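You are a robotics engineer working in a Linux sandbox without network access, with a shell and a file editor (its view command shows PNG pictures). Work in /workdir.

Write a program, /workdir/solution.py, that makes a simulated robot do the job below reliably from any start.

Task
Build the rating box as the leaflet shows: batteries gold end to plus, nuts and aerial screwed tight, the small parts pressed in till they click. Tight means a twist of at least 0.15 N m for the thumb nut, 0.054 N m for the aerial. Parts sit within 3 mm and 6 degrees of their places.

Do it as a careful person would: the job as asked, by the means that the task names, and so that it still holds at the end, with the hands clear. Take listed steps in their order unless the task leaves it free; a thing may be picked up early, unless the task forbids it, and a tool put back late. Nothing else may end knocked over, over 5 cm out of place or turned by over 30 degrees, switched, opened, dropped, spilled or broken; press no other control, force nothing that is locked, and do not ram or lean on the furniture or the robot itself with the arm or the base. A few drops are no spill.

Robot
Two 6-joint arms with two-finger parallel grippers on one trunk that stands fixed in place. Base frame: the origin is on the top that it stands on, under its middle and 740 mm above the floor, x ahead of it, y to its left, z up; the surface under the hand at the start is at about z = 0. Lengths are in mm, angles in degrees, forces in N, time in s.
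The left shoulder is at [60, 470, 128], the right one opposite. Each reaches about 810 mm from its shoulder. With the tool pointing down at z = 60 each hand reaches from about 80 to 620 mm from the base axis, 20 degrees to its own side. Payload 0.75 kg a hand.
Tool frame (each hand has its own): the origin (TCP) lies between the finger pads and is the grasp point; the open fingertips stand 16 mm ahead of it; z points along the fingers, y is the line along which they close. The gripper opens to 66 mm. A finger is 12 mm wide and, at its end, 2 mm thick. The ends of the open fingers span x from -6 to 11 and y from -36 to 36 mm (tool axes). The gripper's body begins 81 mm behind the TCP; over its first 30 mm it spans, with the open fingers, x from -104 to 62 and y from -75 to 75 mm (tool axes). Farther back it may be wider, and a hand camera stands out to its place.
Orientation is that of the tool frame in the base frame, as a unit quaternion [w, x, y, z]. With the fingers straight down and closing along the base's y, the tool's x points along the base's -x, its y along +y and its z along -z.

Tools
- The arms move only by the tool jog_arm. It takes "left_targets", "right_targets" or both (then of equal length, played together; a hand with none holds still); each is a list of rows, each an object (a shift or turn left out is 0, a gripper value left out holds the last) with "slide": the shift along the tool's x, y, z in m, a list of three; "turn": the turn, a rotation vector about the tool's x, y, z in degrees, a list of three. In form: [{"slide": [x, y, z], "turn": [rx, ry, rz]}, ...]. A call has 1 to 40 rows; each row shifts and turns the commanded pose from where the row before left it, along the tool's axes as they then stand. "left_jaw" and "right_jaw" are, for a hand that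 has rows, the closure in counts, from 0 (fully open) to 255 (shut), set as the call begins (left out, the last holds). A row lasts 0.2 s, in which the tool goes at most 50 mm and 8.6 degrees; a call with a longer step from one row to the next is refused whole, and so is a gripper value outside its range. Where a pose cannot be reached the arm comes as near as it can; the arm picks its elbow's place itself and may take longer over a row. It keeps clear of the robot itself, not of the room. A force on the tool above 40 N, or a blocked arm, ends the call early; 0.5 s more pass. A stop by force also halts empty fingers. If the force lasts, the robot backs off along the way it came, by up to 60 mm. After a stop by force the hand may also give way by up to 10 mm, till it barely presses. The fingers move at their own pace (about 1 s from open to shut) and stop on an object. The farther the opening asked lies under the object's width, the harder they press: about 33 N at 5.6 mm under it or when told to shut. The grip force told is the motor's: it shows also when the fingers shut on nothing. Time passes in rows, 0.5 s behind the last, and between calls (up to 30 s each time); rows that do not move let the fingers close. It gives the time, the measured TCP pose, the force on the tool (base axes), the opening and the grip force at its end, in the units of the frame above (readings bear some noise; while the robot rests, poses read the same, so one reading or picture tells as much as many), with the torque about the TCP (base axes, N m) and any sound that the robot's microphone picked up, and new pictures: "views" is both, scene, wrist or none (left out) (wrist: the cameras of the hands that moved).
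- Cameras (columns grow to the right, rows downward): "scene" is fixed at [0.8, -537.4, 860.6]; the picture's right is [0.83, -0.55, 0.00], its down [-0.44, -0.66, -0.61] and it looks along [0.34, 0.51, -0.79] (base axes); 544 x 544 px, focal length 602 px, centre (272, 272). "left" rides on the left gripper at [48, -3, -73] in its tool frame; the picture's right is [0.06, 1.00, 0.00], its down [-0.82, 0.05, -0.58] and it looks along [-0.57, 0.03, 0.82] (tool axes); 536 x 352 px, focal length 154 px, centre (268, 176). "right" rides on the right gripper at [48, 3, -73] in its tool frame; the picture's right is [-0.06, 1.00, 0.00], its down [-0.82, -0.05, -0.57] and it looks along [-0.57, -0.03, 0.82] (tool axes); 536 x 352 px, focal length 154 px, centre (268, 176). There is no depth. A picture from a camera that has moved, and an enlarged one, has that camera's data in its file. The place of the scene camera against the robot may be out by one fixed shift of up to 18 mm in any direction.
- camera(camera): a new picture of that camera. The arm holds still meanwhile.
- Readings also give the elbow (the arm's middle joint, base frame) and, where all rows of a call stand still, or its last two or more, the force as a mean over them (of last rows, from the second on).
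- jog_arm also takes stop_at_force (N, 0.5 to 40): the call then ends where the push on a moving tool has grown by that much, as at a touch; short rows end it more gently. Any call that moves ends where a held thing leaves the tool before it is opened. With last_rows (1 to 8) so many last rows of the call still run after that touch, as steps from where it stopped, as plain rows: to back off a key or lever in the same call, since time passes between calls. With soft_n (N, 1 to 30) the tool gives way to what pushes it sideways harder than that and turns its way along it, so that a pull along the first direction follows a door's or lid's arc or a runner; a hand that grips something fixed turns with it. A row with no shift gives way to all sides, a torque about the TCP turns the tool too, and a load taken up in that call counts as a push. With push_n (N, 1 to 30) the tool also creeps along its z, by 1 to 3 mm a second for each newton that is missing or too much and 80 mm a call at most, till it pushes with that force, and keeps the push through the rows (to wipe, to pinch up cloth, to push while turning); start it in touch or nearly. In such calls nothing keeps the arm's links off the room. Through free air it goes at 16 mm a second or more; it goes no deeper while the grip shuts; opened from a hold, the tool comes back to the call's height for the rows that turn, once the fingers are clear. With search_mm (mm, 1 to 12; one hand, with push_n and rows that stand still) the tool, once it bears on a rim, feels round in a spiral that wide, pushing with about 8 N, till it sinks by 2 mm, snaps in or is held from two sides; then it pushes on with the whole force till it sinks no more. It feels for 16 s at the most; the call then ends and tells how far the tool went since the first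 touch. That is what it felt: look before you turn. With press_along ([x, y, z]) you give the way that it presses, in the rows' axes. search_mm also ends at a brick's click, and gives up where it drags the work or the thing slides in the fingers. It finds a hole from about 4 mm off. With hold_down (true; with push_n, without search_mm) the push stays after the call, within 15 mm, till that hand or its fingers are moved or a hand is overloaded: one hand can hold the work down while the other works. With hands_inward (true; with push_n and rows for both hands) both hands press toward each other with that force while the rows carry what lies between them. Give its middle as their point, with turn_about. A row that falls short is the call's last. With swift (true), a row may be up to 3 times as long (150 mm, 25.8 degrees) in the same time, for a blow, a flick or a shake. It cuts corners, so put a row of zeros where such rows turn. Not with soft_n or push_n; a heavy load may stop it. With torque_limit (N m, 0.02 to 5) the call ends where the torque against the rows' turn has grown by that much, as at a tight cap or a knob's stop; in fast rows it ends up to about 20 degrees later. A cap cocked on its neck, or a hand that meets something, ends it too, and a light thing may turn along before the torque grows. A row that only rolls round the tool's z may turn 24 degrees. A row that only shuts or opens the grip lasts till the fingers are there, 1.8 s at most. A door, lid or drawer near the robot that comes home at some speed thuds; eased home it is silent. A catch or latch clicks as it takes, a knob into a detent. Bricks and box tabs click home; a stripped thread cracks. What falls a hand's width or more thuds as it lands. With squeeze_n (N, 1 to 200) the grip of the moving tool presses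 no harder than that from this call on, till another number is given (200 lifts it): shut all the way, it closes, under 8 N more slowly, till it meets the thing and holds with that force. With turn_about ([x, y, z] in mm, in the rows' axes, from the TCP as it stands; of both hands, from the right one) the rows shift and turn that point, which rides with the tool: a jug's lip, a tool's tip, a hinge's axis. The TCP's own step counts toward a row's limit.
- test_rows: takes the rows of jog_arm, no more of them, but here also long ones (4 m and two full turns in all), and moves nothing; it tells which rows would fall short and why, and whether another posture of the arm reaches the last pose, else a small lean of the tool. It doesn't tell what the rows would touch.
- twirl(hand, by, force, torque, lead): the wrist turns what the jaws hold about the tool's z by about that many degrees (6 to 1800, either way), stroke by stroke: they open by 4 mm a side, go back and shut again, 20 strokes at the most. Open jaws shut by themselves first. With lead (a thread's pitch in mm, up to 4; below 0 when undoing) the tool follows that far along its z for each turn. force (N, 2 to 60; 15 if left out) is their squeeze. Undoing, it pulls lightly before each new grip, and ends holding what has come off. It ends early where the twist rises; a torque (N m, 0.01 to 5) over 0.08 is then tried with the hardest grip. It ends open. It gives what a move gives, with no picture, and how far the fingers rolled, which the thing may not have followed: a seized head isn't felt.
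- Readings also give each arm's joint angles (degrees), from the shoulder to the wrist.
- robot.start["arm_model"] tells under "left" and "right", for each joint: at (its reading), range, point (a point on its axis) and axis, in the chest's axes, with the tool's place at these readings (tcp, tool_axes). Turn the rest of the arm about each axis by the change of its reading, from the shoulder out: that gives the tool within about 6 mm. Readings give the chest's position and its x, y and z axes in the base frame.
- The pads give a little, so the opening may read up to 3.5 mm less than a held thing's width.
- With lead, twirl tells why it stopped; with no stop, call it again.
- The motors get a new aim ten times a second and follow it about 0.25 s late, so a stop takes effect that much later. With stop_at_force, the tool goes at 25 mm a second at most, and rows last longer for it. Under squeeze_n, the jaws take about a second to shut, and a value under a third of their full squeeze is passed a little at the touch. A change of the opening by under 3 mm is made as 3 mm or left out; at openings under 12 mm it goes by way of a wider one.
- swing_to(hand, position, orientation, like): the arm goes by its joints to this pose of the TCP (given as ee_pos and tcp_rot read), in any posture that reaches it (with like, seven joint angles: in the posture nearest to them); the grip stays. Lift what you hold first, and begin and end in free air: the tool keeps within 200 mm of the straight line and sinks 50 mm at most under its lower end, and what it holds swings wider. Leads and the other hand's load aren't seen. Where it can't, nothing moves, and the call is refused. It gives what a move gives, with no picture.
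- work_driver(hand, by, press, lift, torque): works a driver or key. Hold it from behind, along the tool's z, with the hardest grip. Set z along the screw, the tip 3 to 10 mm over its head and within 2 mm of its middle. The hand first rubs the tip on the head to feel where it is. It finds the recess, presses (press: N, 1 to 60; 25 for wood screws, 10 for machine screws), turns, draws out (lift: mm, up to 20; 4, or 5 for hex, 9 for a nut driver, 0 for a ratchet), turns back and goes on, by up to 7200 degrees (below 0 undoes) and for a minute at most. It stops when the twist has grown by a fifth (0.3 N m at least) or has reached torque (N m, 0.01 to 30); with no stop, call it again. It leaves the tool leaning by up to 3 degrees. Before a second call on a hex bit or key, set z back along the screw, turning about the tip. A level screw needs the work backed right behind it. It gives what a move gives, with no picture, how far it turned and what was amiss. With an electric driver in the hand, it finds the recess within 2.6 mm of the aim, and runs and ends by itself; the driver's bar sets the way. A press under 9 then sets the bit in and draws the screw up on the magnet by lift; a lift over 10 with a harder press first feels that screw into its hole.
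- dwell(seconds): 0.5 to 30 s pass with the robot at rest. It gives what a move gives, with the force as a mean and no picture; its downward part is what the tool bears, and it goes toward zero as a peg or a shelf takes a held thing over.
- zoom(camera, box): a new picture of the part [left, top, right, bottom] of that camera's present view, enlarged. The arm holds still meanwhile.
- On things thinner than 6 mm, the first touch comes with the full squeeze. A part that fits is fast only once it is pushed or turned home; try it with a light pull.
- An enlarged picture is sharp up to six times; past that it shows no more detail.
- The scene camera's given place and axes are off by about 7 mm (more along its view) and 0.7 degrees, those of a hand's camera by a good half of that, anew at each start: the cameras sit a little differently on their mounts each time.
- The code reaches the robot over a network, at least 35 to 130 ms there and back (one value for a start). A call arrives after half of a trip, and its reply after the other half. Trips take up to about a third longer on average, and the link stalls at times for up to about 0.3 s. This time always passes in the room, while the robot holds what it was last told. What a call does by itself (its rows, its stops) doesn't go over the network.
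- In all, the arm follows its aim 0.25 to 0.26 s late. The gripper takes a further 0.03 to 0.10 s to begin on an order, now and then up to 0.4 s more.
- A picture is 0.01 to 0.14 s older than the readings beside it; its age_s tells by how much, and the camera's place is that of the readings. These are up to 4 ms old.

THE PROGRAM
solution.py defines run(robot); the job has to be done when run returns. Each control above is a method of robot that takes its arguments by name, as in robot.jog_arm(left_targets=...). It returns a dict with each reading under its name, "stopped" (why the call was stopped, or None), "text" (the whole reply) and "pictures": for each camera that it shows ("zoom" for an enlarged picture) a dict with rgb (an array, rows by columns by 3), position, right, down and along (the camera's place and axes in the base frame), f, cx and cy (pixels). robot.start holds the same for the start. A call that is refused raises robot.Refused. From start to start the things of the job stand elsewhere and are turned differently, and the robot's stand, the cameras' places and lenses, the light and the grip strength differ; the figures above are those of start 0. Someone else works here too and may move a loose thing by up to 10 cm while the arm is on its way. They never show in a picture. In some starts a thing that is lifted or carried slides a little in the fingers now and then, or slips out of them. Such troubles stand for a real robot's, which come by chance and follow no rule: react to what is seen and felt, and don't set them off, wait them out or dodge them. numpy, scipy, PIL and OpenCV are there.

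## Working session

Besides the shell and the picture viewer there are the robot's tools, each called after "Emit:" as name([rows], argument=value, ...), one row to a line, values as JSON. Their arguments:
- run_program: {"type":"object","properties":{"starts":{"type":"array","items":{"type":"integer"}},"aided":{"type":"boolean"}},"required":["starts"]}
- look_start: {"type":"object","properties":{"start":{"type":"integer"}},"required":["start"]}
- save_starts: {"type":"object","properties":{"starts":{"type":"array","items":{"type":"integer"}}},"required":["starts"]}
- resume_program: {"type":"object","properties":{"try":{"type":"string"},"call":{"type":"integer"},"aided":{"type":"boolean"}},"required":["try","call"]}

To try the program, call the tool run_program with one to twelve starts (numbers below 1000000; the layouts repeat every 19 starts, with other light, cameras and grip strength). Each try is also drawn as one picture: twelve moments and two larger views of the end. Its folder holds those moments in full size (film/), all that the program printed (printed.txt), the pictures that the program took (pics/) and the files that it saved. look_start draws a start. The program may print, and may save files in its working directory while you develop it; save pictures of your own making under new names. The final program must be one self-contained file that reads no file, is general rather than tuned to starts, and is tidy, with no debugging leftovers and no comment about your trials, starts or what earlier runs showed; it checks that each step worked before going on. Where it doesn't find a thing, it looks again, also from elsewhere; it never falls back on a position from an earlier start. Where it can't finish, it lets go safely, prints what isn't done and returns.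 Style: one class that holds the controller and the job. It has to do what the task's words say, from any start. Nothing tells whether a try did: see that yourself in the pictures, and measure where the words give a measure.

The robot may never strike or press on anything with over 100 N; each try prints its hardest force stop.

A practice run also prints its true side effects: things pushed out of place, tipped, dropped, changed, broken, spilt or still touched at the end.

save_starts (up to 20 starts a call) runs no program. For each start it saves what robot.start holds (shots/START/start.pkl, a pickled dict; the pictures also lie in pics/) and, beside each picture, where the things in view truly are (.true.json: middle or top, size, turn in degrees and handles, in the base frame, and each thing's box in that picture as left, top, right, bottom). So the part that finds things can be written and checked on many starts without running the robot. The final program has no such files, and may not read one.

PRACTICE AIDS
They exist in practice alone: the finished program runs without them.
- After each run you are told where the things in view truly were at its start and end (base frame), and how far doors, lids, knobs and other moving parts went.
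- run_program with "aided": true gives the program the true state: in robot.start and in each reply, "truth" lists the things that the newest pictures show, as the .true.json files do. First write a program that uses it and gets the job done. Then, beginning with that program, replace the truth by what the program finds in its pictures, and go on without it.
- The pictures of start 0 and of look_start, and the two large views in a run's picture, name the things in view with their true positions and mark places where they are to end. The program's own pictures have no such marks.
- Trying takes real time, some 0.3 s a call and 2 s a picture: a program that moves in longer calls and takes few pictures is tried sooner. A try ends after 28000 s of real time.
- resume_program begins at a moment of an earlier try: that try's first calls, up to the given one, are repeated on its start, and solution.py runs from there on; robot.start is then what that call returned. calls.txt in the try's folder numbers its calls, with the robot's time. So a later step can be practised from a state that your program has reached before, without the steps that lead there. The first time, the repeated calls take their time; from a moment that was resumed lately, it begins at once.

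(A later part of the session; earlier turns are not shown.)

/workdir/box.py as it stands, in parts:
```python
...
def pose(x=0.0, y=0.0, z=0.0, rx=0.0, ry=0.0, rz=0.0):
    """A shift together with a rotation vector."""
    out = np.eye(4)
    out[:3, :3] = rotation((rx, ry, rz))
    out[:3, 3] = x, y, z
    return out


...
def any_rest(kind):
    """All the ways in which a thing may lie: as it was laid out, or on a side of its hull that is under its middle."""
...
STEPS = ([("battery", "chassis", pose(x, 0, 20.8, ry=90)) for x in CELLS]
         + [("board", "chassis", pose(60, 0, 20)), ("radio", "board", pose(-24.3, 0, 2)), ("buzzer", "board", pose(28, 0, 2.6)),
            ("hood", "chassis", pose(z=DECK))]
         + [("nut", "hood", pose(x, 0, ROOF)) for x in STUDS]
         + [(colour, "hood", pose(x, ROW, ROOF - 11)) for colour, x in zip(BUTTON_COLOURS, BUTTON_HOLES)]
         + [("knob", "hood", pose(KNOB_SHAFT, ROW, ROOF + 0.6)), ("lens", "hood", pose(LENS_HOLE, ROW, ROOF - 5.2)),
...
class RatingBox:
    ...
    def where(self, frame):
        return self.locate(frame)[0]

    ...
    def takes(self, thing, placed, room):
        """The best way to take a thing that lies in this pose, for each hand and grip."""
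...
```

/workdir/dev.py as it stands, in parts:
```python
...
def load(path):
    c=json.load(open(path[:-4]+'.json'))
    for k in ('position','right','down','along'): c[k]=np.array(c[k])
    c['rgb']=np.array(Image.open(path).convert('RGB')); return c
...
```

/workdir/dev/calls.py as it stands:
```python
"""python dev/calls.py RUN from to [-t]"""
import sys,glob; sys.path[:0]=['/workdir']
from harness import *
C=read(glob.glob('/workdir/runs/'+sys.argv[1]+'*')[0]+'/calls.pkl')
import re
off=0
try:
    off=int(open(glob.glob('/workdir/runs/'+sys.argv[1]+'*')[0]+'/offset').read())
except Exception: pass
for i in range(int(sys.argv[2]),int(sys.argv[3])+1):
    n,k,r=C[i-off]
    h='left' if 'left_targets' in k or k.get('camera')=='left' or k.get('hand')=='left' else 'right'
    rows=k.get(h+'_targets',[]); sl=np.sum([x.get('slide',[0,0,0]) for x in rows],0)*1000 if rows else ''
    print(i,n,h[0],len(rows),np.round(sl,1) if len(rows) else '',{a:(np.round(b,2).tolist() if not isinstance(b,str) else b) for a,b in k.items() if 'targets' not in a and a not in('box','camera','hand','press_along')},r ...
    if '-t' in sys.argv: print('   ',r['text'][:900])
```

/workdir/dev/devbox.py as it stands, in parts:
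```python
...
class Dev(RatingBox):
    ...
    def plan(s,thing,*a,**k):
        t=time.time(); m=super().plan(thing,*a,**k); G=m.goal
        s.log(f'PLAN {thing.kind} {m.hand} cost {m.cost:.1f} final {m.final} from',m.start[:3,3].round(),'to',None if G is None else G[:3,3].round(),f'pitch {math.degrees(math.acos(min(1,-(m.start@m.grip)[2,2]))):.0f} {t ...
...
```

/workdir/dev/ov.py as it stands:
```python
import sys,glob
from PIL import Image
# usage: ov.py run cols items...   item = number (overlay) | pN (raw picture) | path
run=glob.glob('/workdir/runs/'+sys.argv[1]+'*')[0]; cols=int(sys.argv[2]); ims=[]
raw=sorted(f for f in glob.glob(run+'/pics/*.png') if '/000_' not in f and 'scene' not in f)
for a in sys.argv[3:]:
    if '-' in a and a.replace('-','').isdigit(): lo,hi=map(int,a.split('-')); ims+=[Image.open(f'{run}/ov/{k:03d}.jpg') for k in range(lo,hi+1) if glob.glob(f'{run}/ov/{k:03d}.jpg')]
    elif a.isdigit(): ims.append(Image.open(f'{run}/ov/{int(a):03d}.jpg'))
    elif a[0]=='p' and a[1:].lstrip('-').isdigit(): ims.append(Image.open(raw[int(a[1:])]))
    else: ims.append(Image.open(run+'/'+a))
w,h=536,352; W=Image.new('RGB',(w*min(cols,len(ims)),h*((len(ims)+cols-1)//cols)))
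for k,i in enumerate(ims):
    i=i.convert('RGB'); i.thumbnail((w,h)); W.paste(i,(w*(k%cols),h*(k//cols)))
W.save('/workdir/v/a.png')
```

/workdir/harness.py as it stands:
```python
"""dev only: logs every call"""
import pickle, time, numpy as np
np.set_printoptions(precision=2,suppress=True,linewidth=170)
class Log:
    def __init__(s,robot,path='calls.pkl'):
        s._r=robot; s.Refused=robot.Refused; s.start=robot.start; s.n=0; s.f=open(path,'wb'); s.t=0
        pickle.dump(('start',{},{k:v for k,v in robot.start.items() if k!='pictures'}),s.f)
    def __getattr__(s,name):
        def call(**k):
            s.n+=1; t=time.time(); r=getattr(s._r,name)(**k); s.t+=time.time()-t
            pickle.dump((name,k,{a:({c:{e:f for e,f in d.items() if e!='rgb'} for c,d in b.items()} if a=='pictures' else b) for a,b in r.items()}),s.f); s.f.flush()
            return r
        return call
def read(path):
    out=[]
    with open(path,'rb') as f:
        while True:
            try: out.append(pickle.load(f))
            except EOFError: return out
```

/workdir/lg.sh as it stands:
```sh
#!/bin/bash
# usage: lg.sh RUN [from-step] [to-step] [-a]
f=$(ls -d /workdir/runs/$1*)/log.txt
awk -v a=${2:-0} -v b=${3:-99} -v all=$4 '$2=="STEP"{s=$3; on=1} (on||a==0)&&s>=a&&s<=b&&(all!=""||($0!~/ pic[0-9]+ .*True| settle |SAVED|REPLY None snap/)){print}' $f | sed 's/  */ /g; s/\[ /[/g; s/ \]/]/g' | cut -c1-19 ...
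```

Emit:
run_program(starts=[4,5,6,7,8,9,10,11], aided=true)

```text
start 4: the program ran to its end; ended at 1365 s after 629 calls; force stops 0; side effects: none; picture: runs/050_start4/film.png
truly, at the start (base frame, mm): rating box chassis middle [241.0, -2.0, 33.0], turned -88.0 degrees; circuit board middle [174.0, 294.0, 22.0], turned -122.0 degrees; rating box hood middle [397.0, -5.0, 28.0], turned -93.0 degrees; battery middle [286.0, 302.0, 15.0], turned -114.0 degrees; battery middle [331.0, 282.0, 15.0], turned -114.0 degrees; radio module middle [117.0, -35.0, 8.0], turned -144.0 degrees; buzzer middle [423.0, 261.0, 8.0], turned -76.0 degrees; thumb nut middle [47.0, 130.0, 9.0], turned 24.0 degrees; thumb nut middle [66.0, -76.0, 9.0], turned -93.0 degrees; red push button middle [224.0, -254.0, 12.0], turned 176.0 degrees; orange push button middle [386.0, -254.0, 12.0], turned -131.0 degrees; yellow push button middle [7.0, -115.0, 12.0], turned 88.0 degrees; green push button middle [161.0, -349.0, 12.0], turned -29.0 degrees; blue push button middle [250.0, -361.0, 12.0], turned -5.0 degrees; volume knob middle [-3.0, 119.0, 9.0], turned -178.0 degrees; lamp lens middle [342.0, -34.0, 10.0], turned 6.0 degrees
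truly, at the end (base frame, mm): rating box chassis middle [242.0, -3.0, 33.0], turned -87.0 degrees; circuit board middle [245.0, -62.0, 24.0], turned -87.0 degrees; rating box hood middle [241.0, -3.0, 37.0], turned -87.0 degrees; battery middle [239.0, 41.0, 21.0], turned -88.0 degrees; battery middle [236.0, 105.0, 21.0], turned -87.0 degrees; buzzer middle [246.0, -90.0, 31.0], turned -115.0 degrees; thumb nut middle [234.0, 149.0, 62.0], turned -38.0 degrees; thumb nut middle [250.0, -155.0, 62.0], turned -130.0 degrees; red push button middle [241.0, 71.0, 54.0], turned 164.0 degrees; orange push button middle [243.0, 37.0, 54.0], turned -83.0 degrees; yellow push button middle [245.0, 2.0, 54.0], turned 137.0 degrees; green push button middle [247.0, -33.0, 54.0], turned 29.0 degrees; blue push button middle [249.0, -68.0, 54.0], turned 45.0 degrees; volume knob middle [239.0, 110.0, 62.0], turned 18.0 degrees; lamp lens middle [251.0, -100.0, 58.0], turned -21.0 degrees; aerial middle [252.0, -124.0, 90.0], turned 34.0 degrees
The rating box is built.

start 5: the program ran to its end; ended at 1535 s after 677 calls; force stops 0; side effects: none; picture: runs/050_start5/film.png
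truly, at the start (base frame, mm): rating box chassis middle [340.0, -39.0, 33.0], turned -90.0 degrees; circuit board middle [148.0, 224.0, 22.0], turned -124.0 degrees; rating box hood middle [440.0, -80.0, 28.0], turned -90.0 degrees; battery middle [349.0, 230.0, 15.0], turned -94.0 degrees; battery middle [399.0, 227.0, 15.0], turned -94.0 degrees; radio module middle [220.0, -37.0, 8.0], turned 165.0 degrees; buzzer middle [328.0, 163.0, 8.0], turned -149.0 degrees; thumb nut middle [272.0, -309.0, 9.0], turned -178.0 degrees; thumb nut middle [215.0, -150.0, 9.0], turned 7.0 degrees; red push button middle [457.0, -400.0, 12.0], turned 101.0 degrees; orange push button middle [87.0, -335.0, 12.0], turned -73.0 degrees; yellow push button middle [440.0, -312.0, 12.0], turned 131.0 degrees; green push button middle [277.0, -438.0, 12.0], turned -136.0 degrees; blue push button middle [454.0, -471.0, 12.0], turned 11.0 degrees; volume knob middle [359.0, -387.0, 9.0], turned -159.0 degrees; lamp lens middle [156.0, -61.0, 10.0], turned -112.0 degrees
truly, at the end (base frame, mm): rating box chassis middle [339.0, -39.0, 33.0], turned -90.0 degrees; rating box hood middle [338.0, -39.0, 37.0], turned -90.0 degrees; battery middle [338.0, 69.0, 22.0], turned -90.0 degrees; battery middle [338.0, 5.0, 21.0], turned -90.0 degrees; buzzer middle [340.0, -127.0, 31.0], turned -119.0 degrees; thumb nut middle [340.0, -191.0, 62.0], turned 72.0 degrees; thumb nut middle [338.0, 113.0, 62.0], turned -96.0 degrees; red push button middle [342.0, 35.0, 54.0], turned 140.0 degrees; orange push button middle [342.0, 0.0, 54.0], turned 133.0 degrees; yellow push button middle [342.0, -35.0, 54.0], turned 132.0 degrees; green push button middle [342.0, -70.0, 54.0], turned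 -63.0 degrees; blue push button middle [343.0, -105.0, 54.0], turned 88.0 degrees; volume knob middle [341.0, 74.0, 62.0], turned 178.0 degrees; lamp lens middle [343.0, -137.0, 58.0], turned -141.0 degrees; aerial middle [343.0, -161.0, 90.0], turned 19.0 degrees; aerial holder middle [134.0, -232.0, 6.0], turned -104.0 degrees
The rating box is built.

start 6: the program ran to its end; ended at 1865 s after 808 calls; force stops 0; side effects: none; picture: runs/050_start6/film.png
truly, at the start (base frame, mm): rating box chassis middle [211.0, 63.0, 33.0], turned 96.0 degrees; circuit board middle [33.0, 296.0, 22.0], turned -67.0 degrees; rating box hood middle [331.0, 32.0, 28.0], turned -92.0 degrees; battery middle [242.0, 342.0, 15.0], turned -107.0 degrees; battery middle [290.0, 327.0, 15.0], turned -107.0 degrees; radio module middle [113.0, 66.0, 8.0], turned -152.0 degrees; buzzer middle [360.0, 285.0, 8.0], turned 86.0 degrees; thumb nut middle [77.0, -72.0, 9.0], turned 113.0 degrees; thumb nut middle [84.0, -5.0, 9.0], turned -18.0 degrees; red push button middle [213.0, -243.0, 12.0], turned 68.0 degrees; orange push button middle [301.0, -370.0, 12.0], turned 64.0 degrees; yellow push button middle [290.0, -171.0, 12.0], turned -10.0 degrees; green push button middle [135.0, -305.0, 12.0], turned 79.0 degrees; blue push button middle [78.0, -289.0, 12.0], turned -47.0 degrees; volume knob middle [261.0, -294.0, 9.0], turned 141.0 degrees; lamp lens middle [372.0, -216.0, 10.0], turned -147.0 degrees
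truly, at the end (base frame, mm): rating box chassis middle [209.0, 59.0, 33.0], turned 96.0 degrees; rating box hood middle [209.0, 60.0, 37.0], turned 96.0 degrees; battery middle [220.0, -48.0, 22.0], turned 96.0 degrees; buzzer middle [198.0, 147.0, 31.0], turned -44.0 degrees; thumb nut middle [225.0, -92.0, 62.0], turned 112.0 degrees; thumb nut middle [192.0, 211.0, 62.0], turned 134.0 degrees; red push button middle [213.0, -14.0, 54.0], turned 92.0 degrees; orange push button middle [209.0, 20.0, 54.0], turned 130.0 degrees; yellow push button middle [205.0, 55.0, 54.0], turned 30.0 degrees; green push button middle [201.0, 90.0, 54.0], turned -155.0 degrees; blue push button middle [197.0, 125.0, 54.0], turned 154.0 degrees; volume knob middle [217.0, -53.0, 62.0], turned 162.0 degrees; lamp lens middle [194.0, 157.0, 58.0], turned 144.0 degrees; aerial middle [191.0, 180.0, 90.0], turned -36.0 degrees; cell cradle middle [258.0, 337.0, 5.0], turned -106.0 degrees; board rest middle [33.0, 297.0, 9.0], turned -67.0 degrees
The rating box is built.

start 7: the program ran to its end; ended at 1476 s after 693 calls; force stops 0; side effects: none; picture: runs/050_start7/film.png
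truly, at the start (base frame, mm): rating box chassis middle [346.0, 82.0, 33.0], turned -96.0 degrees; circuit board middle [307.0, 442.0, 22.0], turned -93.0 degrees; rating box hood middle [479.0, 155.0, 28.0], turned 92.0 degrees; battery middle [369.0, 382.0, 15.0], turned -87.0 degrees; battery middle [419.0, 384.0, 15.0], turned -87.0 degrees; radio module middle [91.0, 264.0, 8.0], turned -21.0 degrees; buzzer middle [418.0, 486.0, 8.0], turned 154.0 degrees; thumb nut middle [164.0, 205.0, 9.0], turned -56.0 degrees; thumb nut middle [428.0, -171.0, 9.0], turned -111.0 degrees; red push button middle [295.0, -329.0, 12.0], turned 81.0 degrees; orange push button middle [488.0, -170.0, 12.0], turned 125.0 degrees; yellow push button middle [475.0, -80.0, 12.0], turned -115.0 degrees; green push button middle [332.0, -214.0, 12.0], turned -81.0 degrees; blue push button middle [239.0, 139.0, 12.0], turned -123.0 degrees; volume knob middle [242.0, -224.0, 9.0], turned -116.0 degrees; lamp lens middle [230.0, -8.0, 10.0], turned 21.0 degrees
truly, at the end (base frame, mm): rating box chassis middle [342.0, 81.0, 33.0], turned -96.0 degrees; circuit board middle [336.0, 22.0, 24.0], turned -96.0 degrees; rating box hood middle [342.0, 82.0, 37.0], turned -96.0 degrees; battery middle [353.0, 189.0, 21.0], turned -96.0 degrees; buzzer middle [333.0, -6.0, 31.0], turned 104.0 degrees; thumb nut middle [357.0, 233.0, 62.0], turned -50.0 degrees; thumb nut middle [327.0, -70.0, 62.0], turned 173.0 degrees; red push button middle [353.0, 155.0, 54.0], turned 133.0 degrees; orange push button middle [350.0, 120.0, 54.0], turned -143.0 degrees; yellow push button middle [346.0, 85.0, 54.0], turned -104.0 degrees; green push button middle [343.0, 50.0, 54.0], turned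 7.0 degrees; blue push button middle [339.0, 15.0, 54.0], turned -160.0 degrees; volume knob middle [357.0, 194.0, 62.0], turned -64.0 degrees; lamp lens middle [336.0, -16.0, 58.0], turned 78.0 degrees; aerial middle [334.0, -40.0, 90.0], turned 57.0 degrees; board rest middle [307.0, 442.0, 9.0], turned -93.0 degrees
The rating box is built.

start 8: the program ran to its end; ended at 941 s after 426 calls; force stops 0; side effects: none; picture: runs/050_start8/film.png
truly, at the start (base frame, mm): rating box chassis middle [327.0, -10.0, 33.0], turned -89.0 degrees; circuit board middle [170.0, 259.0, 22.0], turned -69.0 degrees; rating box hood middle [447.0, -172.0, 28.0], turned -77.0 degrees; battery middle [356.0, 240.0, 15.0], turned -89.0 degrees; battery middle [406.0, 241.0, 15.0], turned -89.0 degrees; radio module middle [175.0, -135.0, 8.0], turned -90.0 degrees; buzzer middle [283.0, 234.0, 8.0], turned 122.0 degrees; thumb nut middle [146.0, 53.0, 9.0], turned -60.0 degrees; thumb nut middle [477.0, 122.0, 9.0], turned -56.0 degrees; red push button middle [129.0, -174.0, 12.0], turned 89.0 degrees; orange push button middle [274.0, -366.0, 12.0], turned 65.0 degrees; yellow push button middle [92.0, -341.0, 12.0], turned 15.0 degrees; green push button middle [44.0, -280.0, 12.0], turned 150.0 degrees; blue push button middle [202.0, -49.0, 12.0], turned -36.0 degrees; volume knob middle [428.0, 115.0, 9.0], turned 54.0 degrees; lamp lens middle [86.0, -139.0, 10.0], turned 64.0 degrees
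truly, at the end (base frame, mm): rating box chassis middle [326.0, -9.0, 33.0], turned -88.0 degrees; circuit board middle [328.0, -69.0, 24.0], turned -88.0 degrees; rating box hood middle [326.0, -10.0, 37.0], turned -88.0 degrees; battery middle [323.0, 98.0, 21.0], turned -88.0 degrees; battery middle [325.0, 34.0, 21.0], turned -89.0 degrees; radio module middle [328.0, -45.0, 31.0], turned -88.0 degrees; buzzer middle [329.0, -97.0, 31.0], turned 46.0 degrees; thumb nut middle [330.0, -161.0, 62.0], turned 135.0 degrees; thumb nut middle [322.0, 143.0, 62.0], turned 31.0 degrees; red push button middle [328.0, 64.0, 54.0], turned 19.0 degrees; orange push button middle [376.0, -302.0, 13.0], turned 81.0 degrees; yellow push button middle [92.0, -341.0, 12.0], turned 15.0 degrees; green push button middle [44.0, -280.0, 12.0], turned 150.0 degrees; blue push button middle [202.0, -49.0, 12.0], turned -36.0 degrees; volume knob middle [428.0, 115.0, 9.0], turned 54.0 degrees; lamp lens middle [86.0, -139.0, 10.0], turned 64.0 degrees
orange: the orange slipped out of the fingers
orange: no hand can bring the orange to its place
orange: no hand can bring the orange to its place
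orange: no hand can bring the orange to its place
orange: no hand can bring the orange to its place
orange: no hand can bring the orange to its place

start 9: the program ran to its end; ended at 1743 s after 746 calls; force stops 0; side effects: none; picture: runs/050_start9/film.png
truly, at the start (base frame, mm): rating box chassis middle [315.0, -30.0, 33.0], turned -90.0 degrees; circuit board middle [248.0, 297.0, 22.0], turned -91.0 degrees; rating box hood middle [422.0, 10.0, 28.0], turned -81.0 degrees; battery middle [318.0, 273.0, 15.0], turned -107.0 degrees; battery middle [366.0, 258.0, 15.0], turned -107.0 degrees; radio module middle [452.0, 258.0, 8.0], turned -52.0 degrees; buzzer middle [157.0, -21.0, 8.0], turned 96.0 degrees; thumb nut middle [287.0, -236.0, 9.0], turned 155.0 degrees; thumb nut middle [242.0, -33.0, 9.0], turned 56.0 degrees; red push button middle [144.0, -131.0, 12.0], turned 128.0 degrees; orange push button middle [436.0, -230.0, 12.0], turned -8.0 degrees; yellow push button middle [294.0, -285.0, 12.0], turned 68.0 degrees; green push button middle [98.0, -254.0, 12.0], turned -55.0 degrees; blue push button middle [469.0, -368.0, 12.0], turned -57.0 degrees; volume knob middle [356.0, -443.0, 9.0], turned 169.0 degrees; lamp lens middle [218.0, -84.0, 10.0], turned -2.0 degrees
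truly, at the end (base frame, mm): rating box chassis middle [313.0, -32.0, 33.0], turned -90.0 degrees; circuit board middle [314.0, -92.0, 24.0], turned -90.0 degrees; rating box hood middle [313.0, -32.0, 37.0], turned -90.0 degrees; battery middle [313.0, 12.0, 21.0], turned -90.0 degrees; battery middle [313.0, 76.0, 21.0], turned -90.0 degrees; thumb nut middle [313.0, -184.0, 62.0], turned 55.0 degrees; thumb nut middle [313.0, 120.0, 62.0], turned -58.0 degrees; red push button middle [317.0, 42.0, 54.0], turned 113.0 degrees; orange push button middle [317.0, 7.0, 54.0], turned 35.0 degrees; yellow push button middle [317.0, -28.0, 54.0], turned 116.0 degrees; green push button middle [317.0, -63.0, 54.0], turned -12.0 degrees; blue push button middle [317.0, -98.0, 54.0], turned 2.0 degrees; volume knob middle [317.0, 81.0, 62.0], turned -68.0 degrees; lamp lens middle [317.0, -130.0, 58.0], turned -41.0 degrees; aerial middle [317.0, -154.0, 90.0], turned 13.0 degrees; board rest middle [248.0, 297.0, 9.0], turned -91.0 degrees
The rating box is built.

start 10: the program ran to its end; ended at 1757 s after 764 calls; force stops 0; side effects: none; picture: runs/050_start10/film.png
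truly, at the start (base frame, mm): rating box chassis middle [360.0, -35.0, 33.0], turned -95.0 degrees; circuit board middle [228.0, 239.0, 22.0], turned -108.0 degrees; rating box hood middle [511.0, -85.0, 28.0], turned -89.0 degrees; battery middle [389.0, 202.0, 15.0], turned -59.0 degrees; battery middle [432.0, 228.0, 15.0], turned -59.0 degrees; radio module middle [525.0, 114.0, 8.0], turned -43.0 degrees; buzzer middle [235.0, -88.0, 8.0], turned 102.0 degrees; thumb nut middle [191.0, -180.0, 9.0], turned 117.0 degrees; thumb nut middle [263.0, -149.0, 9.0], turned -154.0 degrees; red push button middle [122.0, -274.0, 12.0], turned -114.0 degrees; orange push button middle [321.0, -445.0, 12.0], turned -177.0 degrees; yellow push button middle [498.0, -367.0, 12.0], turned 129.0 degrees; green push button middle [275.0, -391.0, 12.0], turned 45.0 degrees; blue push button middle [555.0, -402.0, 12.0], turned -106.0 degrees; volume knob middle [253.0, -340.0, 9.0], turned -153.0 degrees; lamp lens middle [381.0, -384.0, 10.0], turned -159.0 degrees
truly, at the end (base frame, mm): rating box chassis middle [359.0, -35.0, 33.0], turned -95.0 degrees; circuit board middle [353.0, -95.0, 24.0], turned -96.0 degrees; rating box hood middle [358.0, -35.0, 37.0], turned -95.0 degrees; battery middle [369.0, 73.0, 21.0], turned -96.0 degrees; radio module middle [355.0, -72.0, 31.0], turned -96.0 degrees; buzzer middle [350.0, -123.0, 31.0], turned 97.0 degrees; thumb nut middle [344.0, -186.0, 62.0], turned 50.0 degrees; thumb nut middle [373.0, 117.0, 62.0], turned 155.0 degrees; red push button middle [369.0, 38.0, 54.0], turned 17.0 degrees; orange push button middle [366.0, 3.0, 54.0], turned 177.0 degrees; yellow push button middle [362.0, -32.0, 54.0], turned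 -174.0 degrees; green push button middle [359.0, -66.0, 54.0], turned 131.0 degrees; blue push button middle [356.0, -101.0, 54.0], turned -52.0 degrees; volume knob middle [373.0, 77.0, 62.0], turned -46.0 degrees; lamp lens middle [353.0, -133.0, 58.0], turned 146.0 degrees; aerial middle [351.0, -157.0, 91.0], turned 73.0 degrees
red: the red slipped out of the fingers
The rating box is built.

start 11: the program ran to its end; ended at 1731 s after 743 calls; force stops 0; side effects: none; picture: runs/050_start11/film.png
truly, at the start (base frame, mm): rating box chassis middle [311.0, -77.0, 33.0], turned -92.0 degrees; circuit board middle [135.0, 97.0, 22.0], turned -105.0 degrees; rating box hood middle [440.0, -80.0, 28.0], turned -90.0 degrees; battery middle [350.0, 158.0, 15.0], turned -100.0 degrees; battery middle [399.0, 149.0, 15.0], turned -100.0 degrees; radio module middle [196.0, -64.0, 8.0], turned -127.0 degrees; buzzer middle [192.0, 256.0, 8.0], turned 149.0 degrees; thumb nut middle [385.0, 39.0, 9.0], turned -64.0 degrees; thumb nut middle [311.0, -388.0, 9.0], turned 63.0 degrees; red push button middle [346.0, -316.0, 12.0], turned -64.0 degrees; orange push button middle [571.0, -345.0, 12.0], turned -116.0 degrees; yellow push button middle [424.0, -387.0, 12.0], turned -123.0 degrees; green push button middle [269.0, -498.0, 12.0], turned 176.0 degrees; blue push button middle [212.0, -184.0, 12.0], turned 95.0 degrees; volume knob middle [217.0, -446.0, 9.0], turned -30.0 degrees; lamp lens middle [119.0, -230.0, 10.0], turned 79.0 degrees
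truly, at the end (base frame, mm): rating box chassis middle [309.0, -79.0, 33.0], turned -92.0 degrees; rating box hood middle [309.0, -79.0, 37.0], turned -92.0 degrees; battery middle [312.0, 29.0, 21.0], turned -92.0 degrees; battery middle [310.0, -35.0, 21.0], turned -92.0 degrees; radio module middle [308.0, -114.0, 31.0], turned -91.0 degrees; buzzer middle [307.0, -166.0, 31.0], turned -160.0 degrees; thumb nut middle [313.0, 73.0, 62.0], turned -126.0 degrees; thumb nut middle [304.0, -231.0, 62.0], turned 52.0 degrees; red push button middle [315.0, -5.0, 54.0], turned 9.0 degrees; orange push button middle [314.0, -40.0, 54.0], turned -59.0 degrees; yellow push button middle [313.0, -75.0, 54.0], turned -62.0 degrees; green push button middle [312.0, -110.0, 54.0], turned -98.0 degrees; blue push button middle [311.0, -145.0, 54.0], turned 100.0 degrees; volume knob middle [316.0, 34.0, 62.0], turned -130.0 degrees; lamp lens middle [310.0, -177.0, 58.0], turned 174.0 degrees; aerial middle [309.0, -201.0, 90.0], turned -159.0 degrees
buzzer: the buzzer is not where it was
The rating box is built.
```

```bash
cd /workdir && for s in 4 5 6 7 8 9 10 11; do echo "== $s"; grep -E "SETBACK|END|CRASH|pop|crack|thud|TIGHTEN| False | SURVEY" runs/050_start$s/log.txt | grep -v "final False" | sed 's/  */ /g' | cut -c1-170; done
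```

```text
== 4
36 pic5 battery False score 0.00 share 0.00 moved [ 0. 0. 0. 0. 0. -0.]
36 SURVEY missing []
278 TIGHTEN 0.228 [-0.05 0.01 0.05 0.06 0.02 0.22 0.23 0.28 0.28] from z 74.5 drift [0.2 0.4 0.5]
364 TIGHTEN 0.25 [-0.02 0.03 0.02 0.01 0.02 0.06 0.11 0.22 0.24 0.35] from z 72.5 drift [-0.6 -0.8 0.7]
623 TIGHTEN 0.134 [-0.05 0.01 -0.01 0.04 0.01 0.11 0.11 0.08 0.11 0.16 0.17] from z 87.9 drift [0.6 0.8 0.9]
628 END 16 fitted, setbacks 0 pics 124 wall 1410 robot 1285 cpu 76
== 5
36 SURVEY missing []
319 TIGHTEN 0.212 [-0.02 0.02 0.01 0.02 0.01 0.15 0.15 0.1 0.14 0.2 0.22 0.26] from z 72.9 drift [0.5 1.1 0.2]
397 TIGHTEN 0.319 [-0.01 0.05 0.01 0.03 0.06 0.37 0.38 0.32] from z 75.0 drift [1.7 0.6 0.3]
671 TIGHTEN 0.124 [-0.03 0.02 0.03 0.04 0.04 0.11 0.1 0.26] from z 87.7 drift [ 0. -0.1 0.4]
676 END 16 fitted, setbacks 0 pics 129 wall 1449 robot 1322 cpu 78
== 6
62 SURVEY missing []
369 TIGHTEN 0.224 [-0.04 0.02 0.03 0.03 0.01 0.1 0.17 0.23 0.23 0.28] from z 73.7 drift [0.3 0.5 0.3]
478 TIGHTEN 0.213 [-0.04 0.03 0.07 0.07 0.03 0.24 0.25 0.3 ] from z 73.2 drift [ 0.4 -0.1 0.6]
704 pic135 lens False score 0.58 share 0.59 moved [ 0. -0. -0. -0. 0. 0.]
704 pic135 lens False score 0.59 share 0.44 moved [ 0. -0. -0. -0. 0. 0.]
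802 TIGHTEN 0.128 [-0.03 0.04 0.03 0.06 0.01 0.14 0.12 0.14 0.14 0.21] from z 89.5 drift [-0.5 -0.3 0.2]
807 END 16 fitted, setbacks 0 pics 146 wall 1630 robot 1501 cpu 85
== 7
36 SURVEY missing []
280 TIGHTEN 0.219 [0.02 0.03 0.03 0.03 0.02 0.18 0.12 0.24 0.24 0.26] from z 73.3 drift [0.4 0.6 0.2]
366 TIGHTEN 0.27 [0.01 0.04 0.06 0.04 0.06 0.37 0.33 0.26] from z 73.5 drift [-0.7 -0. 0.5]
687 TIGHTEN 0.126 [-0.03 0.01 0.02 0.02 0.06 0.12 0.13 0.14 0.1 0.17 0.19] from z 87.6 drift [-0.2 0.7 0.9]
692 END 16 fitted, setbacks 0 pics 139 wall 1467 robot 1350 cpu 83
== 8
36 pic5 battery False score 0.00 share 0.00 moved [ 0. 0. -0. -0. 0. -0.]
36 SURVEY missing []
284 TIGHTEN 0.21 [0. 0.05 0.01 0.01 0.01 0.16 0.19 0.22 0.25 0.22] from z 73.3 drift [ 0.6 -0.2 -0. ]
373 TIGHTEN 0.309 [-0.01 0.01 0.04 0.04 0.02 0.37 0.35 0.29] from z 74.3 drift [-0.8 0.4 0.4]
415 SETBACK RuntimeError: the orange slipped out of the fingers ['insert', 'travel', 'glide', 'drift', 'send', 'take_in']
423 SETBACK RuntimeError: no hand can bring the orange to its place ['plan']
424 SETBACK RuntimeError: no hand can bring the orange to its place ['plan']
425 SETBACK RuntimeError: no hand can bring the orange to its place ['plan']
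425 SETBACK RuntimeError: no hand can bring the orange to its place ['plan']
425 SETBACK RuntimeError: no hand can bring the orange to its place ['plan']
425 END 9 fitted, setbacks 6 pics 86 wall 1031 robot 920 cpu 62
== 9
36 pic14 nut False score 0.52 share 0.96 moved [ 0. 0. -0. -0. 0. -0.]
36 SURVEY missing []
328 TIGHTEN 0.217 [-0.01 0.05 0.05 0.04 0.02 0.08 0.09 0.12 0.06 0.12 0.11 0.17 0.19 0.28 0.3 ] from z 73.4 drift [-0.5 -0.1 0.1]
421 TIGHTEN 0.218 [0. 0.03 0.02 0.03 0.02 0.18 0.17 0.1 0.09 0.09 0.14 0.27 0.32] from z 74.2 drift [0.8 0. 0.7]
740 TIGHTEN 0.12 [-0.05 0.02 0.03 0.04 0.03 0.16 0.11 0.18] from z 88.5 drift [-0.9 0.5 0.4]
745 END 16 fitted, setbacks 0 pics 124 wall 1508 robot 1382 cpu 77
== 10
36 SURVEY missing []
316 TIGHTEN 0.297 [-0.02 0.02 0.01 -0.01 -0.02 0.26 0.31 0.32] from z 74.4 drift [0.1 0. 0.1]
408 TIGHTEN 0.214 [-0.02 0.03 0.02 0.01 0.03 0.07 0.12 0.14 0.18 0.18 0.26 0.27] from z 74.8 drift [0.8 1. 0.2]
421 SETBACK RuntimeError: the red slipped out of the fingers ['insert', 'travel', 'glide', 'drift', 'send', 'take_in']
758 TIGHTEN 0.124 [-0.04 0.01 0.07 0.06 -0.01 0.11 0.15 0.16 0.16] from z 88.5 drift [0.8 0.3 0.3]
763 END 16 fitted, setbacks 1 pics 147 wall 1640 robot 1505 cpu 86
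== 11
36 SURVEY missing []
172 pic44 buzzer False score 0.00 share 0.00 moved [-0. -0. -0. 0. -0. 0.]
173 pic45 buzzer False score 0.00 share 0.00 moved [-0. -0. -0. -0. 0. 0.]
173 SETBACK RuntimeError: the buzzer is not where it was ['pick', 'close_look']
352 TIGHTEN 0.196 [-0.05 -0.02 0.02 0.06 0.01 0.12 0.2 0.18 0.17 0.24 0.22 0.18 0.13 0.12 0.1 ] from z 74.6 drift [-0.9 -0.2 0.3]
444 TIGHTEN 0.212 [-0.07 0.05 0.03 0. 0.06 0.16 0.13 0.13 0.12 0.12 0.23 0.18 0.33] from z 73.3 drift [ 0.8 -0.5 0.2]
737 TIGHTEN 0.125 [-0.02 0.02 0.03 0.03 0.02 0.17 0.13 0.11 0.12 0.22] from z 90.5 drift [1. 0.6 0.3]
742 END 16 fitted, setbacks 1 pics 134 wall 1530 robot 1403 cpu 82
```

```bash
cd /workdir && ./lg.sh 050_start8 9 9 -a | head -60; ./lg.sh 050_start10 8 8 | head -50
```

```text
404 STEP 9 orange
404 PLAN orange right cost 1.9 final True from [285. -364. 0.] to [335. 34. 42.] pitch 10 0s
406 pic81 orange True score 0.91 share 0.84 moved [3.4 1.2 1.7 -0. -0.6 -4.4]
407 settle 1 [-0.3 0.7 0.3] [-0.1 -0.3 0.1]
408 pic82 orange True score 0.91 share 0.73 moved [0.5 -0.4 0.4 -0.1 -0.2 -0.4]
411 settle 3 [0.4 -0.4 -0.1] [-0. 0.2 0.1]
413 CLASP orange open 25.2 pad [3.3 0. 13.9]
415 REPLY stopped in row 5 (right hand): the held thing left the tool; the commanded pose is now the measured one None 
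415 SETBACK RuntimeError: the orange slipped out of the fingers ['insert', 'travel', 'glide', 'drift', 'send', 'take_in']
419 pic84 hood True score 0.88 share 0.98 moved [-0.6 -2.1 -0.8 -0.3 0. 0.2]
421 pic85 hood True score 0.80 share 0.99 moved [2.3 -0.4 0.1 -0. -0.2 -0.]
421 pic83 orange True score 0.93 share 0.77 moved [0. 0.4 -0.1 -0.1 0.2 0.5]
423 EXAMINE pic 86 [(0.86, 72), (0.59, 122), (0.56, 90), (0.56, 122), (0.56, 180), (0.55, 122)]
423 pic86 orange True score 0.93 share 0.80 moved [0.5 0.2 1.2 -0.2 0.5 -0.]
423 SETBACK RuntimeError: no hand can bring the orange to its place ['plan']
424 SETBACK RuntimeError: no hand can bring the orange to its place ['plan']
425 SETBACK RuntimeError: no hand can bring the orange to its place ['plan']
425 SETBACK RuntimeError: no hand can bring the orange to its place ['plan']
425 SETBACK RuntimeError: no hand can bring the orange to its place ['plan']
425 END 9 fitted, setbacks 6 pics 86 wall 1031 robot 920 cpu 62
426 FINAL chassis [326.0, -9.0] -88.0 | orange [295. 40. 13.] yaw 169 tilt 69 | red [-73. 5. 54.] yaw 107 tilt 0 | nut [-152. 1. 62.] yaw 119 tilt 0 | buzzer [88. -0. 31.] yaw 134 tilt 0 | b
412 STEP 8 red
412 PLAN red right cost 2.6 final True from [121. -272. -0.] to [367. 44. 43.] pitch 20 0s
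419 CLASP red open 25.5 pad [2.1 -0. 13.7]
421 REPLY stopped in row 7 (right hand): the held thing left the tool; the commanded pose is now the measured one None 
421 SETBACK RuntimeError: the red slipped out of the fingers ['insert', 'travel', 'glide', 'drift', 'send', 'take_in']
430 EXAMINE pic 84 [(0.88, 180), (0.88, 0), (0.71, 122), (0.65, 122), (0.61, 122), (0.61, 72)]
430 PLAN red right cost 5.6 final False from [284. -154. 24.] to None pitch 0 0s
439 CLASP red open 25.5 pad [2.5 0. 13.9]
445 RECEIVE held [2.5 0.1 -3.1] grip z 32.2
445 held [2.5 0.1 -3.1]
447 held [2.5 -1.5 -3.1]
453 held [2.7 -2.3 -1.6]
455 held [2.9 -2.3 -1.6]
459 held [2.6 -0. 31.7]
459 CLASP red open 25.5 pad [2.6 -0. 15.7]
459 RECEIVED left [2.6 -0. 31.7]
464 PLAN red left cost 0.6 final True from [237. 300. 230.] to [366. 44. 43.] pitch 0 0s
470 HOVER off [0.2 0.2 15.] lean 0.1 pad [1.5 0. 15.8] q [54. 39. 57. 2. 85. -11.] truetilt [6]
471 PUSH 5 off [-0.7 0.3 1.4] lean 0.3 F [-0.9 1.3 4.6] open 25.5 
472 GAUGE [-0.8 -0.4 2.4] pic 95 true [(55.0, 4)]
473 PUSH 10 off [-1.3 -0.1 0.3] lean 0.3 F [2.9 -3.9 9.1] open 25.5 click
477 LETGO z 43.3 rose [-0.1 1.7 25.]
478 INSPECT off [0.2 -0.2 0.8] lean 0.5 pic 96 true [(54.0, 0)]
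479 TRUE chassis [359.0, -35.0] -95.0 | red [-74. 4. 54.] yaw 112 tilt 0
```

```bash
cd /workdir && python dev/calls.py 050_start8 413 417 | cut -c1-260; python dev/calls.py 050_start10 419 423 | cut -c1-260; python dev/ov.py 050_start8 2 83 86 && ./lg.sh 050_start11 4 4 -a | head -30
```

```text
413 jog_arm r 3 [0 0 0] {'right_jaw': 255} 920.8 [274.2, -367.1, 29.9] [1.2, -0.3, 3.5] 25.2  
414 jog_arm r 5 [ -6.4  -3.7 -49.2] {} 922.5 [274.0, -367.2, 73.2] [-0.4, 0.1, -1.6] 25.2  
415 jog_arm r 13 [-350.9 -107.9    0.3] {} 924.2 [348.7, -249.8, 139.2] [-0.8, -1.1, 0.2] 0.0  stopped in row 5 (right hand): the held thing left the tool; the commanded pose is now the measured one
416 jog_arm r 5 [  80.9  -22.3 -150.5] {} 925.9 [388.8, -342.5, 271.5] [0.2, 0.0, -0.9] 0.0  
417 zoom r 0  {} None None None None  
419 jog_arm r 3 [0 0 0] {'right_jaw': 255} 913.3 [127.0, -262.6, 26.2] [-0.9, -0.3, 3.9] 25.5  
420 jog_arm r 5 [ 11.6  -3.8 -47.1] {} 914.9 [127.8, -265.2, 69.0] [0.2, -0.7, -1.6] 25.5  
421 jog_arm r 22 [-190.2  262.5  -61.9] {} 916.9 [172.9, -167.1, 113.1] [0.1, -2.3, -0.1] 0.0  stopped in row 7 (right hand): the held thing left the tool; the commanded pose is now the measured one
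422 jog_arm r 5 [  6.6  -5.7 -47.1] {} 918.5 [172.6, -170.2, 154.4] [-0.3, 0.3, -1.8] 0.0  
423 jog_arm r 5 [   7.4   47.8 -108.8] {} 920.2 [161.0, -117.0, 265.1] [-0.6, -2.0, -2.4] 0.0  
169 STEP 4 buzzer
169 PLAN buzzer left cost 7.0 final True from [201. 254. 0.] to [318. -167. 23.] pitch 32 0s
172 pic44 buzzer False score 0.00 share 0.00 moved [-0. -0. -0. 0. -0. 0.]
173 pic45 buzzer False score 0.00 share 0.00 moved [-0. -0. -0. -0. 0. 0.]
173 SETBACK RuntimeError: the buzzer is not where it was ['pick', 'close_look']
180 pic46 buzzer True score 0.90 share 0.89 moved [-4.8 2.7 1.3 -0.3 0.5 6.4]
180 pic48 buzzer True score 0.94 share 0.97 moved [0.5 -4.1 -0.6 -0.4 0. -0.1]
182 EXAMINE pic 49 [(0.87, 45), (0.86, 45), (0.65, 0), (0.64, 45), (0.64, 180), (0.61, 45)]
182 pic49 buzzer True score 0.92 share 0.92 moved [-0.2 -0.4 1.5 -3.7 2. -0.5]
182 PLAN buzzer left cost 5.2 final True from [113. 223. 3.] to [318. -167. 23.] pitch 10 0s
184 pic50 buzzer True score 0.89 share 0.96 moved [0.4 -1. 0.2 -0.2 0.1 0.2]
185 settle 1 [0.9 -1.5 0.8] [-0.6 0. 0.2]
186 pic51 buzzer True score 0.85 share 0.87 moved [-0.4 -0.1 0.2 -0.2 0.2 0.3]
188 settle 2 [-0.4 -0.2 -0.6] [0. -0.2 -0.]
190 CLASP buzzer open 16.6 pad [3.3 -0. 11.1]
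193 pic52 buzzer True score 0.94 share 0.97 moved [-0.2 0.2 0.5 -0. -0. -0.]
193 pic52 board True score 0.88 share 0.97 moved [4.5 0.4 1. 0.2 -0.9 0.3]
196 settle 3 [-0.3 -0.5 0.6] [-0.4 -0.2 -0.]
197 pic53 buzzer True score 0.87 share 0.95 moved [-0. 0.1 0.1 -0.1 0. 0.]
197 pic53 board True score 0.91 share 0.91 moved [0.1 -0.1 -0.1 -0.1 -0. -0.2]
211 settle 14 [-0.1 -0.6 0.7] [0. 0.1 -0.]
211 HOVER off [0.6 -0.1 9.7] lean 0.1 pad [3.3 -0.1 10.4] q [69. 51. 46. -2. 49. 15.] truetilt [4]
212 PUSH 5 off [2.1 -0.1 5.5] lean 0.6 F [0.1 -1.1 4.5] open 16.6 
213 pic54 buzzer True score 0.89 share 0.92 moved [-0.2 0.3 0.1 0.1 0.1 0.]
213 pic54 board True score 0.91 share 0.90 moved [-0.4 -0.9 0.8 0.1 -0.5 0.2]
213 GAUGE [0.9 0. 4.9] pic 54 true [(35.0, 4)]
214 PUSH 8 search off [1.5 -2. 1.3] lean 0.8 F [-1.8 11.2 9.8] open 16.6 since the first touch: [-2.0, 1.1, -4.0]
215 pic55 buzzer True score 0.86 share 0.93 moved [-0.2 0.2 0.1 0.3 0.3 0.1]
215 pic55 board True score 0.87 share 0.82 moved [-2.2 -1. 0.9 0.3 -0.1 0.2]
215 GAUGE [0.2 -0.1 0.7] pic 55 true [(32.0, 3)]
```

View /workdir/v/a.png

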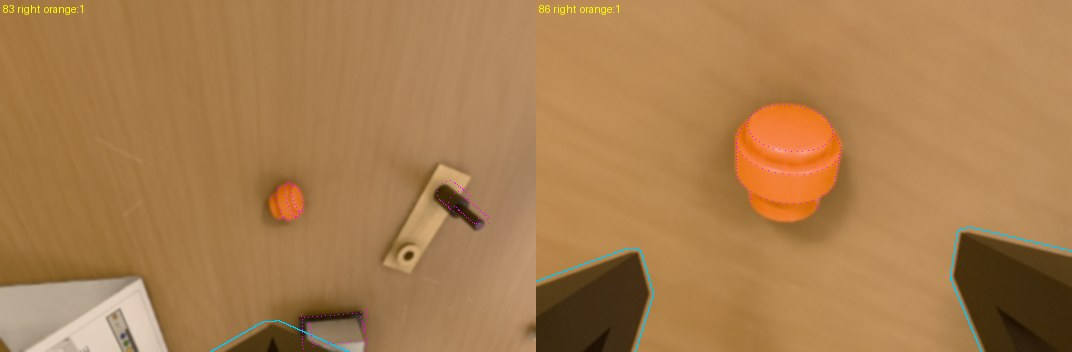

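```bash
cd /workdir && cat dev/pl.py | head -30; cat > dev/pl2.py <<'EOF'
import sys; sys.path[:0]=['/workdir/dev']
from devbox import *
b=pickle.load(open('/workdir/runs/050_start8/done8.pkl','rb')); b.log=lambda *a:print(*a)
th=[t for t in b.things if t.kind=='orange'][0]
for k in ('battery','board','radio','buzzer','nut','red','knob','lens','aerial'):
    print(k,[(round(math.degrees(math.acos(np.clip(r[2,2],-1,1)))),round(r[2,3],1)) for r in any_rest(k)])
rest=any_rest('orange')[1]
for yaw in range(0,360,45):
    th.pose=pose(376,-302,rz=yaw)@rest
    room=b.room(but=(th,)); tk=b.takes(th,th.pose,room)
    print(yaw,[(round(c,1),h,round(math.degrees(math.acos(-g[2,2])))) for c,h,s,g in tk])
    try: b.plan(th,b.where(b.hood)@STEPS[9][2])
    except RuntimeError as e: print(e)
EOF
python dev/pl2.py
```

```text
import sys; sys.path[:0]=['/workdir/dev']
from devbox import *
def desc(tool):
    yaw=heading(tool@pose(ry=180)@np.eye(4)); y=tool[:3,1]; yaw=math.degrees(math.atan2(-y[0],y[1])); z=rotation((0,0,-yaw))@tool[:3,2]
    return f'({tool[0,3]:.0f},{tool[1,3]:.0f}) y{yaw:.0f} p{math.degrees(math.atan2(-z[0],-z[2])):.0f}'
def dry(path,verbose=True):
    b=pickle.load(open(path,'rb')); out=[]
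    for t in b.things: t.shape=SHAPES[t.kind]
    for kind,base,seat in STEPS:
        th=[t for t in b.things if t.kind==kind and not t.fitted][0]; base=getattr(b,base)
        for k in range(4):
            t0=time.time()
            try: m=b.plan(th,b.where(base)@seat)
            except RuntimeError as e: out.append(f'{kind} FAIL'); break
            if verbose or not m.final or m.cost>5 or k: out.append(f'{kind} {m.hand[0]} {m.cost:.1f} {desc(m.start@m.grip)}>{desc(m.goal@m.grip)}'+('' if m.final else ' RELAY')+(f' {time.time()-t0:.0f}s' if time.time()-t0>3 else ''))
            th.pose=m.goal
            if m.final: break
        th.parent,th.pose,th.fitted=base,seat,True
    return out
if __name__=='__main__':
    for p in sys.argv[1:]: print(p,*dry(f'runs/{p}/surveyed.pkl'),sep=' | ')
battery [(90, np.float64(15.0)), (0, np.float64(24.9)), (90, np.float64(7.0)), (180, np.float64(24.1))]
board [(0, np.float64(18.0)), (0, np.float64(0.0)), (180, np.float64(8.0))]
radio [(0, np.float64(0.0)), (56, np.float64(7.5)), (96, np.float64(13.8)), (180, np.float64(16.0)), (37, np.float64(1.8)), (96, np.float64(11.8))]
buzzer [(0, np.float64(0.0)), (45, np.float64(2.4)), (90, np.float64(8.8)), (180, np.float64(15.0))]
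nut [(0, np.float64(0.0)), (63, np.float64(6.3)), (90, np.float64(10.8)), (180, np.float64(18.0))]
red [(0, np.float64(0.0)), (72, np.float64(9.2)), (90, np.float64(13.2)), (122, np.float64(21.4)), (180, np.float64(23.6))]
knob [(0, np.float64(0.0)), (90, np.float64(10.3)), (180, np.float64(18.4))]
lens [(180, np.float64(20.0)), (0, np.float64(0.0)), (48, np.float64(2.5)), (90, np.float64(8.0))]
aerial [(0, np.float64(4.0)), (90, np.float64(7.5)), (180, np.float64(75.0))]
0 [(np.float64(0.5), 'right', 72), (np.float64(0.7), 'right', 62), (np.float64(0.7), 'right', 82), (np.float64(1.2), 'right', 52), (np.float64(1.4), 'right', 72), (np.float64(1.5), 'right', 92), (np.float64(2.9), 'right', 82), (np.float64(3.1), 'right', 37), (np.float64(3.7), 'right', 104), (np.float64(4.3), 'right', 92), (np.float64(8.9), 'right', 107), (np.float64(13.0), 'right', 127)]
PLAN orange right cost 5.9 final False from [ 365. -302.    9.] to [ 90. 180.   0.] pitch 35 1s
45 [(np.float64(0.5), 'right', 72), (np.float64(0.6), 'right', 62), (np.float64(0.7), 'right', 82), (np.float64(1.2), 'right', 52), (np.float64(1.9), 'right', 92), (np.float64(2.8), 'right', 92), (np.float64(3.2), 'right', 37)]
PLAN orange right cost 6.1 final False from [ 368. -310.    9.] to [ 90. 180.   0.] pitch 35 1s
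90 [(np.float64(0.5), 'right', 72), (np.float64(0.6), 'right', 72), (np.float64(0.7), 'right', 62), (np.float64(0.7), 'right', 82), (np.float64(0.8), 'right', 82), (np.float64(0.9), 'right', 62), (np.float64(1.3), 'right', 92), (np.float64(1.3), 'right', 92), (np.float64(1.6), 'right', 52), (np.float64(2.4), 'right', 104), (np.float64(2.7), 'right', 107), (np.float64(2.8), 'right', 40), (np.float64(6.2), 'right', 127)]
PLAN orange right cost 6.1 final False from [ 376. -313.    9.] to [130. 160.   0.] pitch 32 1s
135 [(np.float64(0.5), 'right', 72), (np.float64(0.6), 'right', 72), (np.float64(0.7), 'right', 82), (np.float64(0.8), 'right', 62), (np.float64(0.8), 'right', 62), (np.float64(0.8), 'right', 82), (np.float64(1.2), 'right', 92), (np.float64(1.4), 'right', 92), (np.float64(2.6), 'right', 107), (np.float64(2.6), 'right', 104), (np.float64(2.8), 'right', 52), (np.float64(3.9), 'right', 40), (np.float64(6.5), 'right', 127)]
PLAN orange right cost 7.2 final False from [ 384. -310.    9.] to [130. 160.   0.] pitch 32 1s
180 [(np.float64(0.5), 'right', 72), (np.float64(0.7), 'right', 82), (np.float64(0.7), 'right', 62), (np.float64(1.2), 'right', 92), (np.float64(1.4), 'right', 72), (np.float64(1.5), 'right', 52), (np.float64(2.8), 'right', 62), (np.float64(3.0), 'right', 107), (np.float64(3.3), 'right', 52), (np.float64(4.5), 'right', 40), (np.float64(5.9), 'right', 37), (np.float64(9.1), 'right', 17)]
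PLAN orange right cost 7.8 final False from [ 387. -302.    9.] to [130. 160.   0.] pitch 32 1s
225 [(np.float64(0.5), 'right', 72), (np.float64(0.6), 'right', 82), (np.float64(0.7), 'right', 62), (np.float64(1.2), 'right', 92), (np.float64(1.9), 'right', 52), (np.float64(2.8), 'right', 52), (np.float64(3.2), 'right', 107)]
PLAN orange right cost 7.9 final False from [ 384. -294.    9.] to [ 90. 180.   0.] pitch 20 1s
270 [(np.float64(0.5), 'right', 72), (np.float64(0.6), 'right', 72), (np.float64(0.7), 'right', 82), (np.float64(0.7), 'right', 62), (np.float64(0.8), 'right', 62), (np.float64(0.9), 'right', 82), (np.float64(1.3), 'right', 52), (np.float64(1.3), 'right', 52), (np.float64(1.6), 'right', 92), (np.float64(2.4), 'right', 40), (np.float64(2.7), 'right', 37), (np.float64(2.8), 'right', 92), (np.float64(2.8), 'right', 104), (np.float64(6.2), 'right', 17)]
PLAN orange right cost 5.5 final False from [ 376. -291.    9.] to [ 90. 180.   0.] pitch 35 1s
315 [(np.float64(0.5), 'right', 72), (np.float64(0.6), 'right', 72), (np.float64(0.7), 'right', 62), (np.float64(0.8), 'right', 82), (np.float64(0.8), 'right', 62), (np.float64(1.1), 'right', 82), (np.float64(1.2), 'right', 52), (np.float64(1.4), 'right', 52), (np.float64(2.0), 'right', 92), (np.float64(2.6), 'right', 37), (np.float64(2.6), 'right', 40), (np.float64(4.9), 'right', 104), (np.float64(6.5), 'right', 17)]
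PLAN orange right cost 5.4 final False from [ 368. -294.    9.] to [ 90. 180.   0.] pitch 35 1s
```

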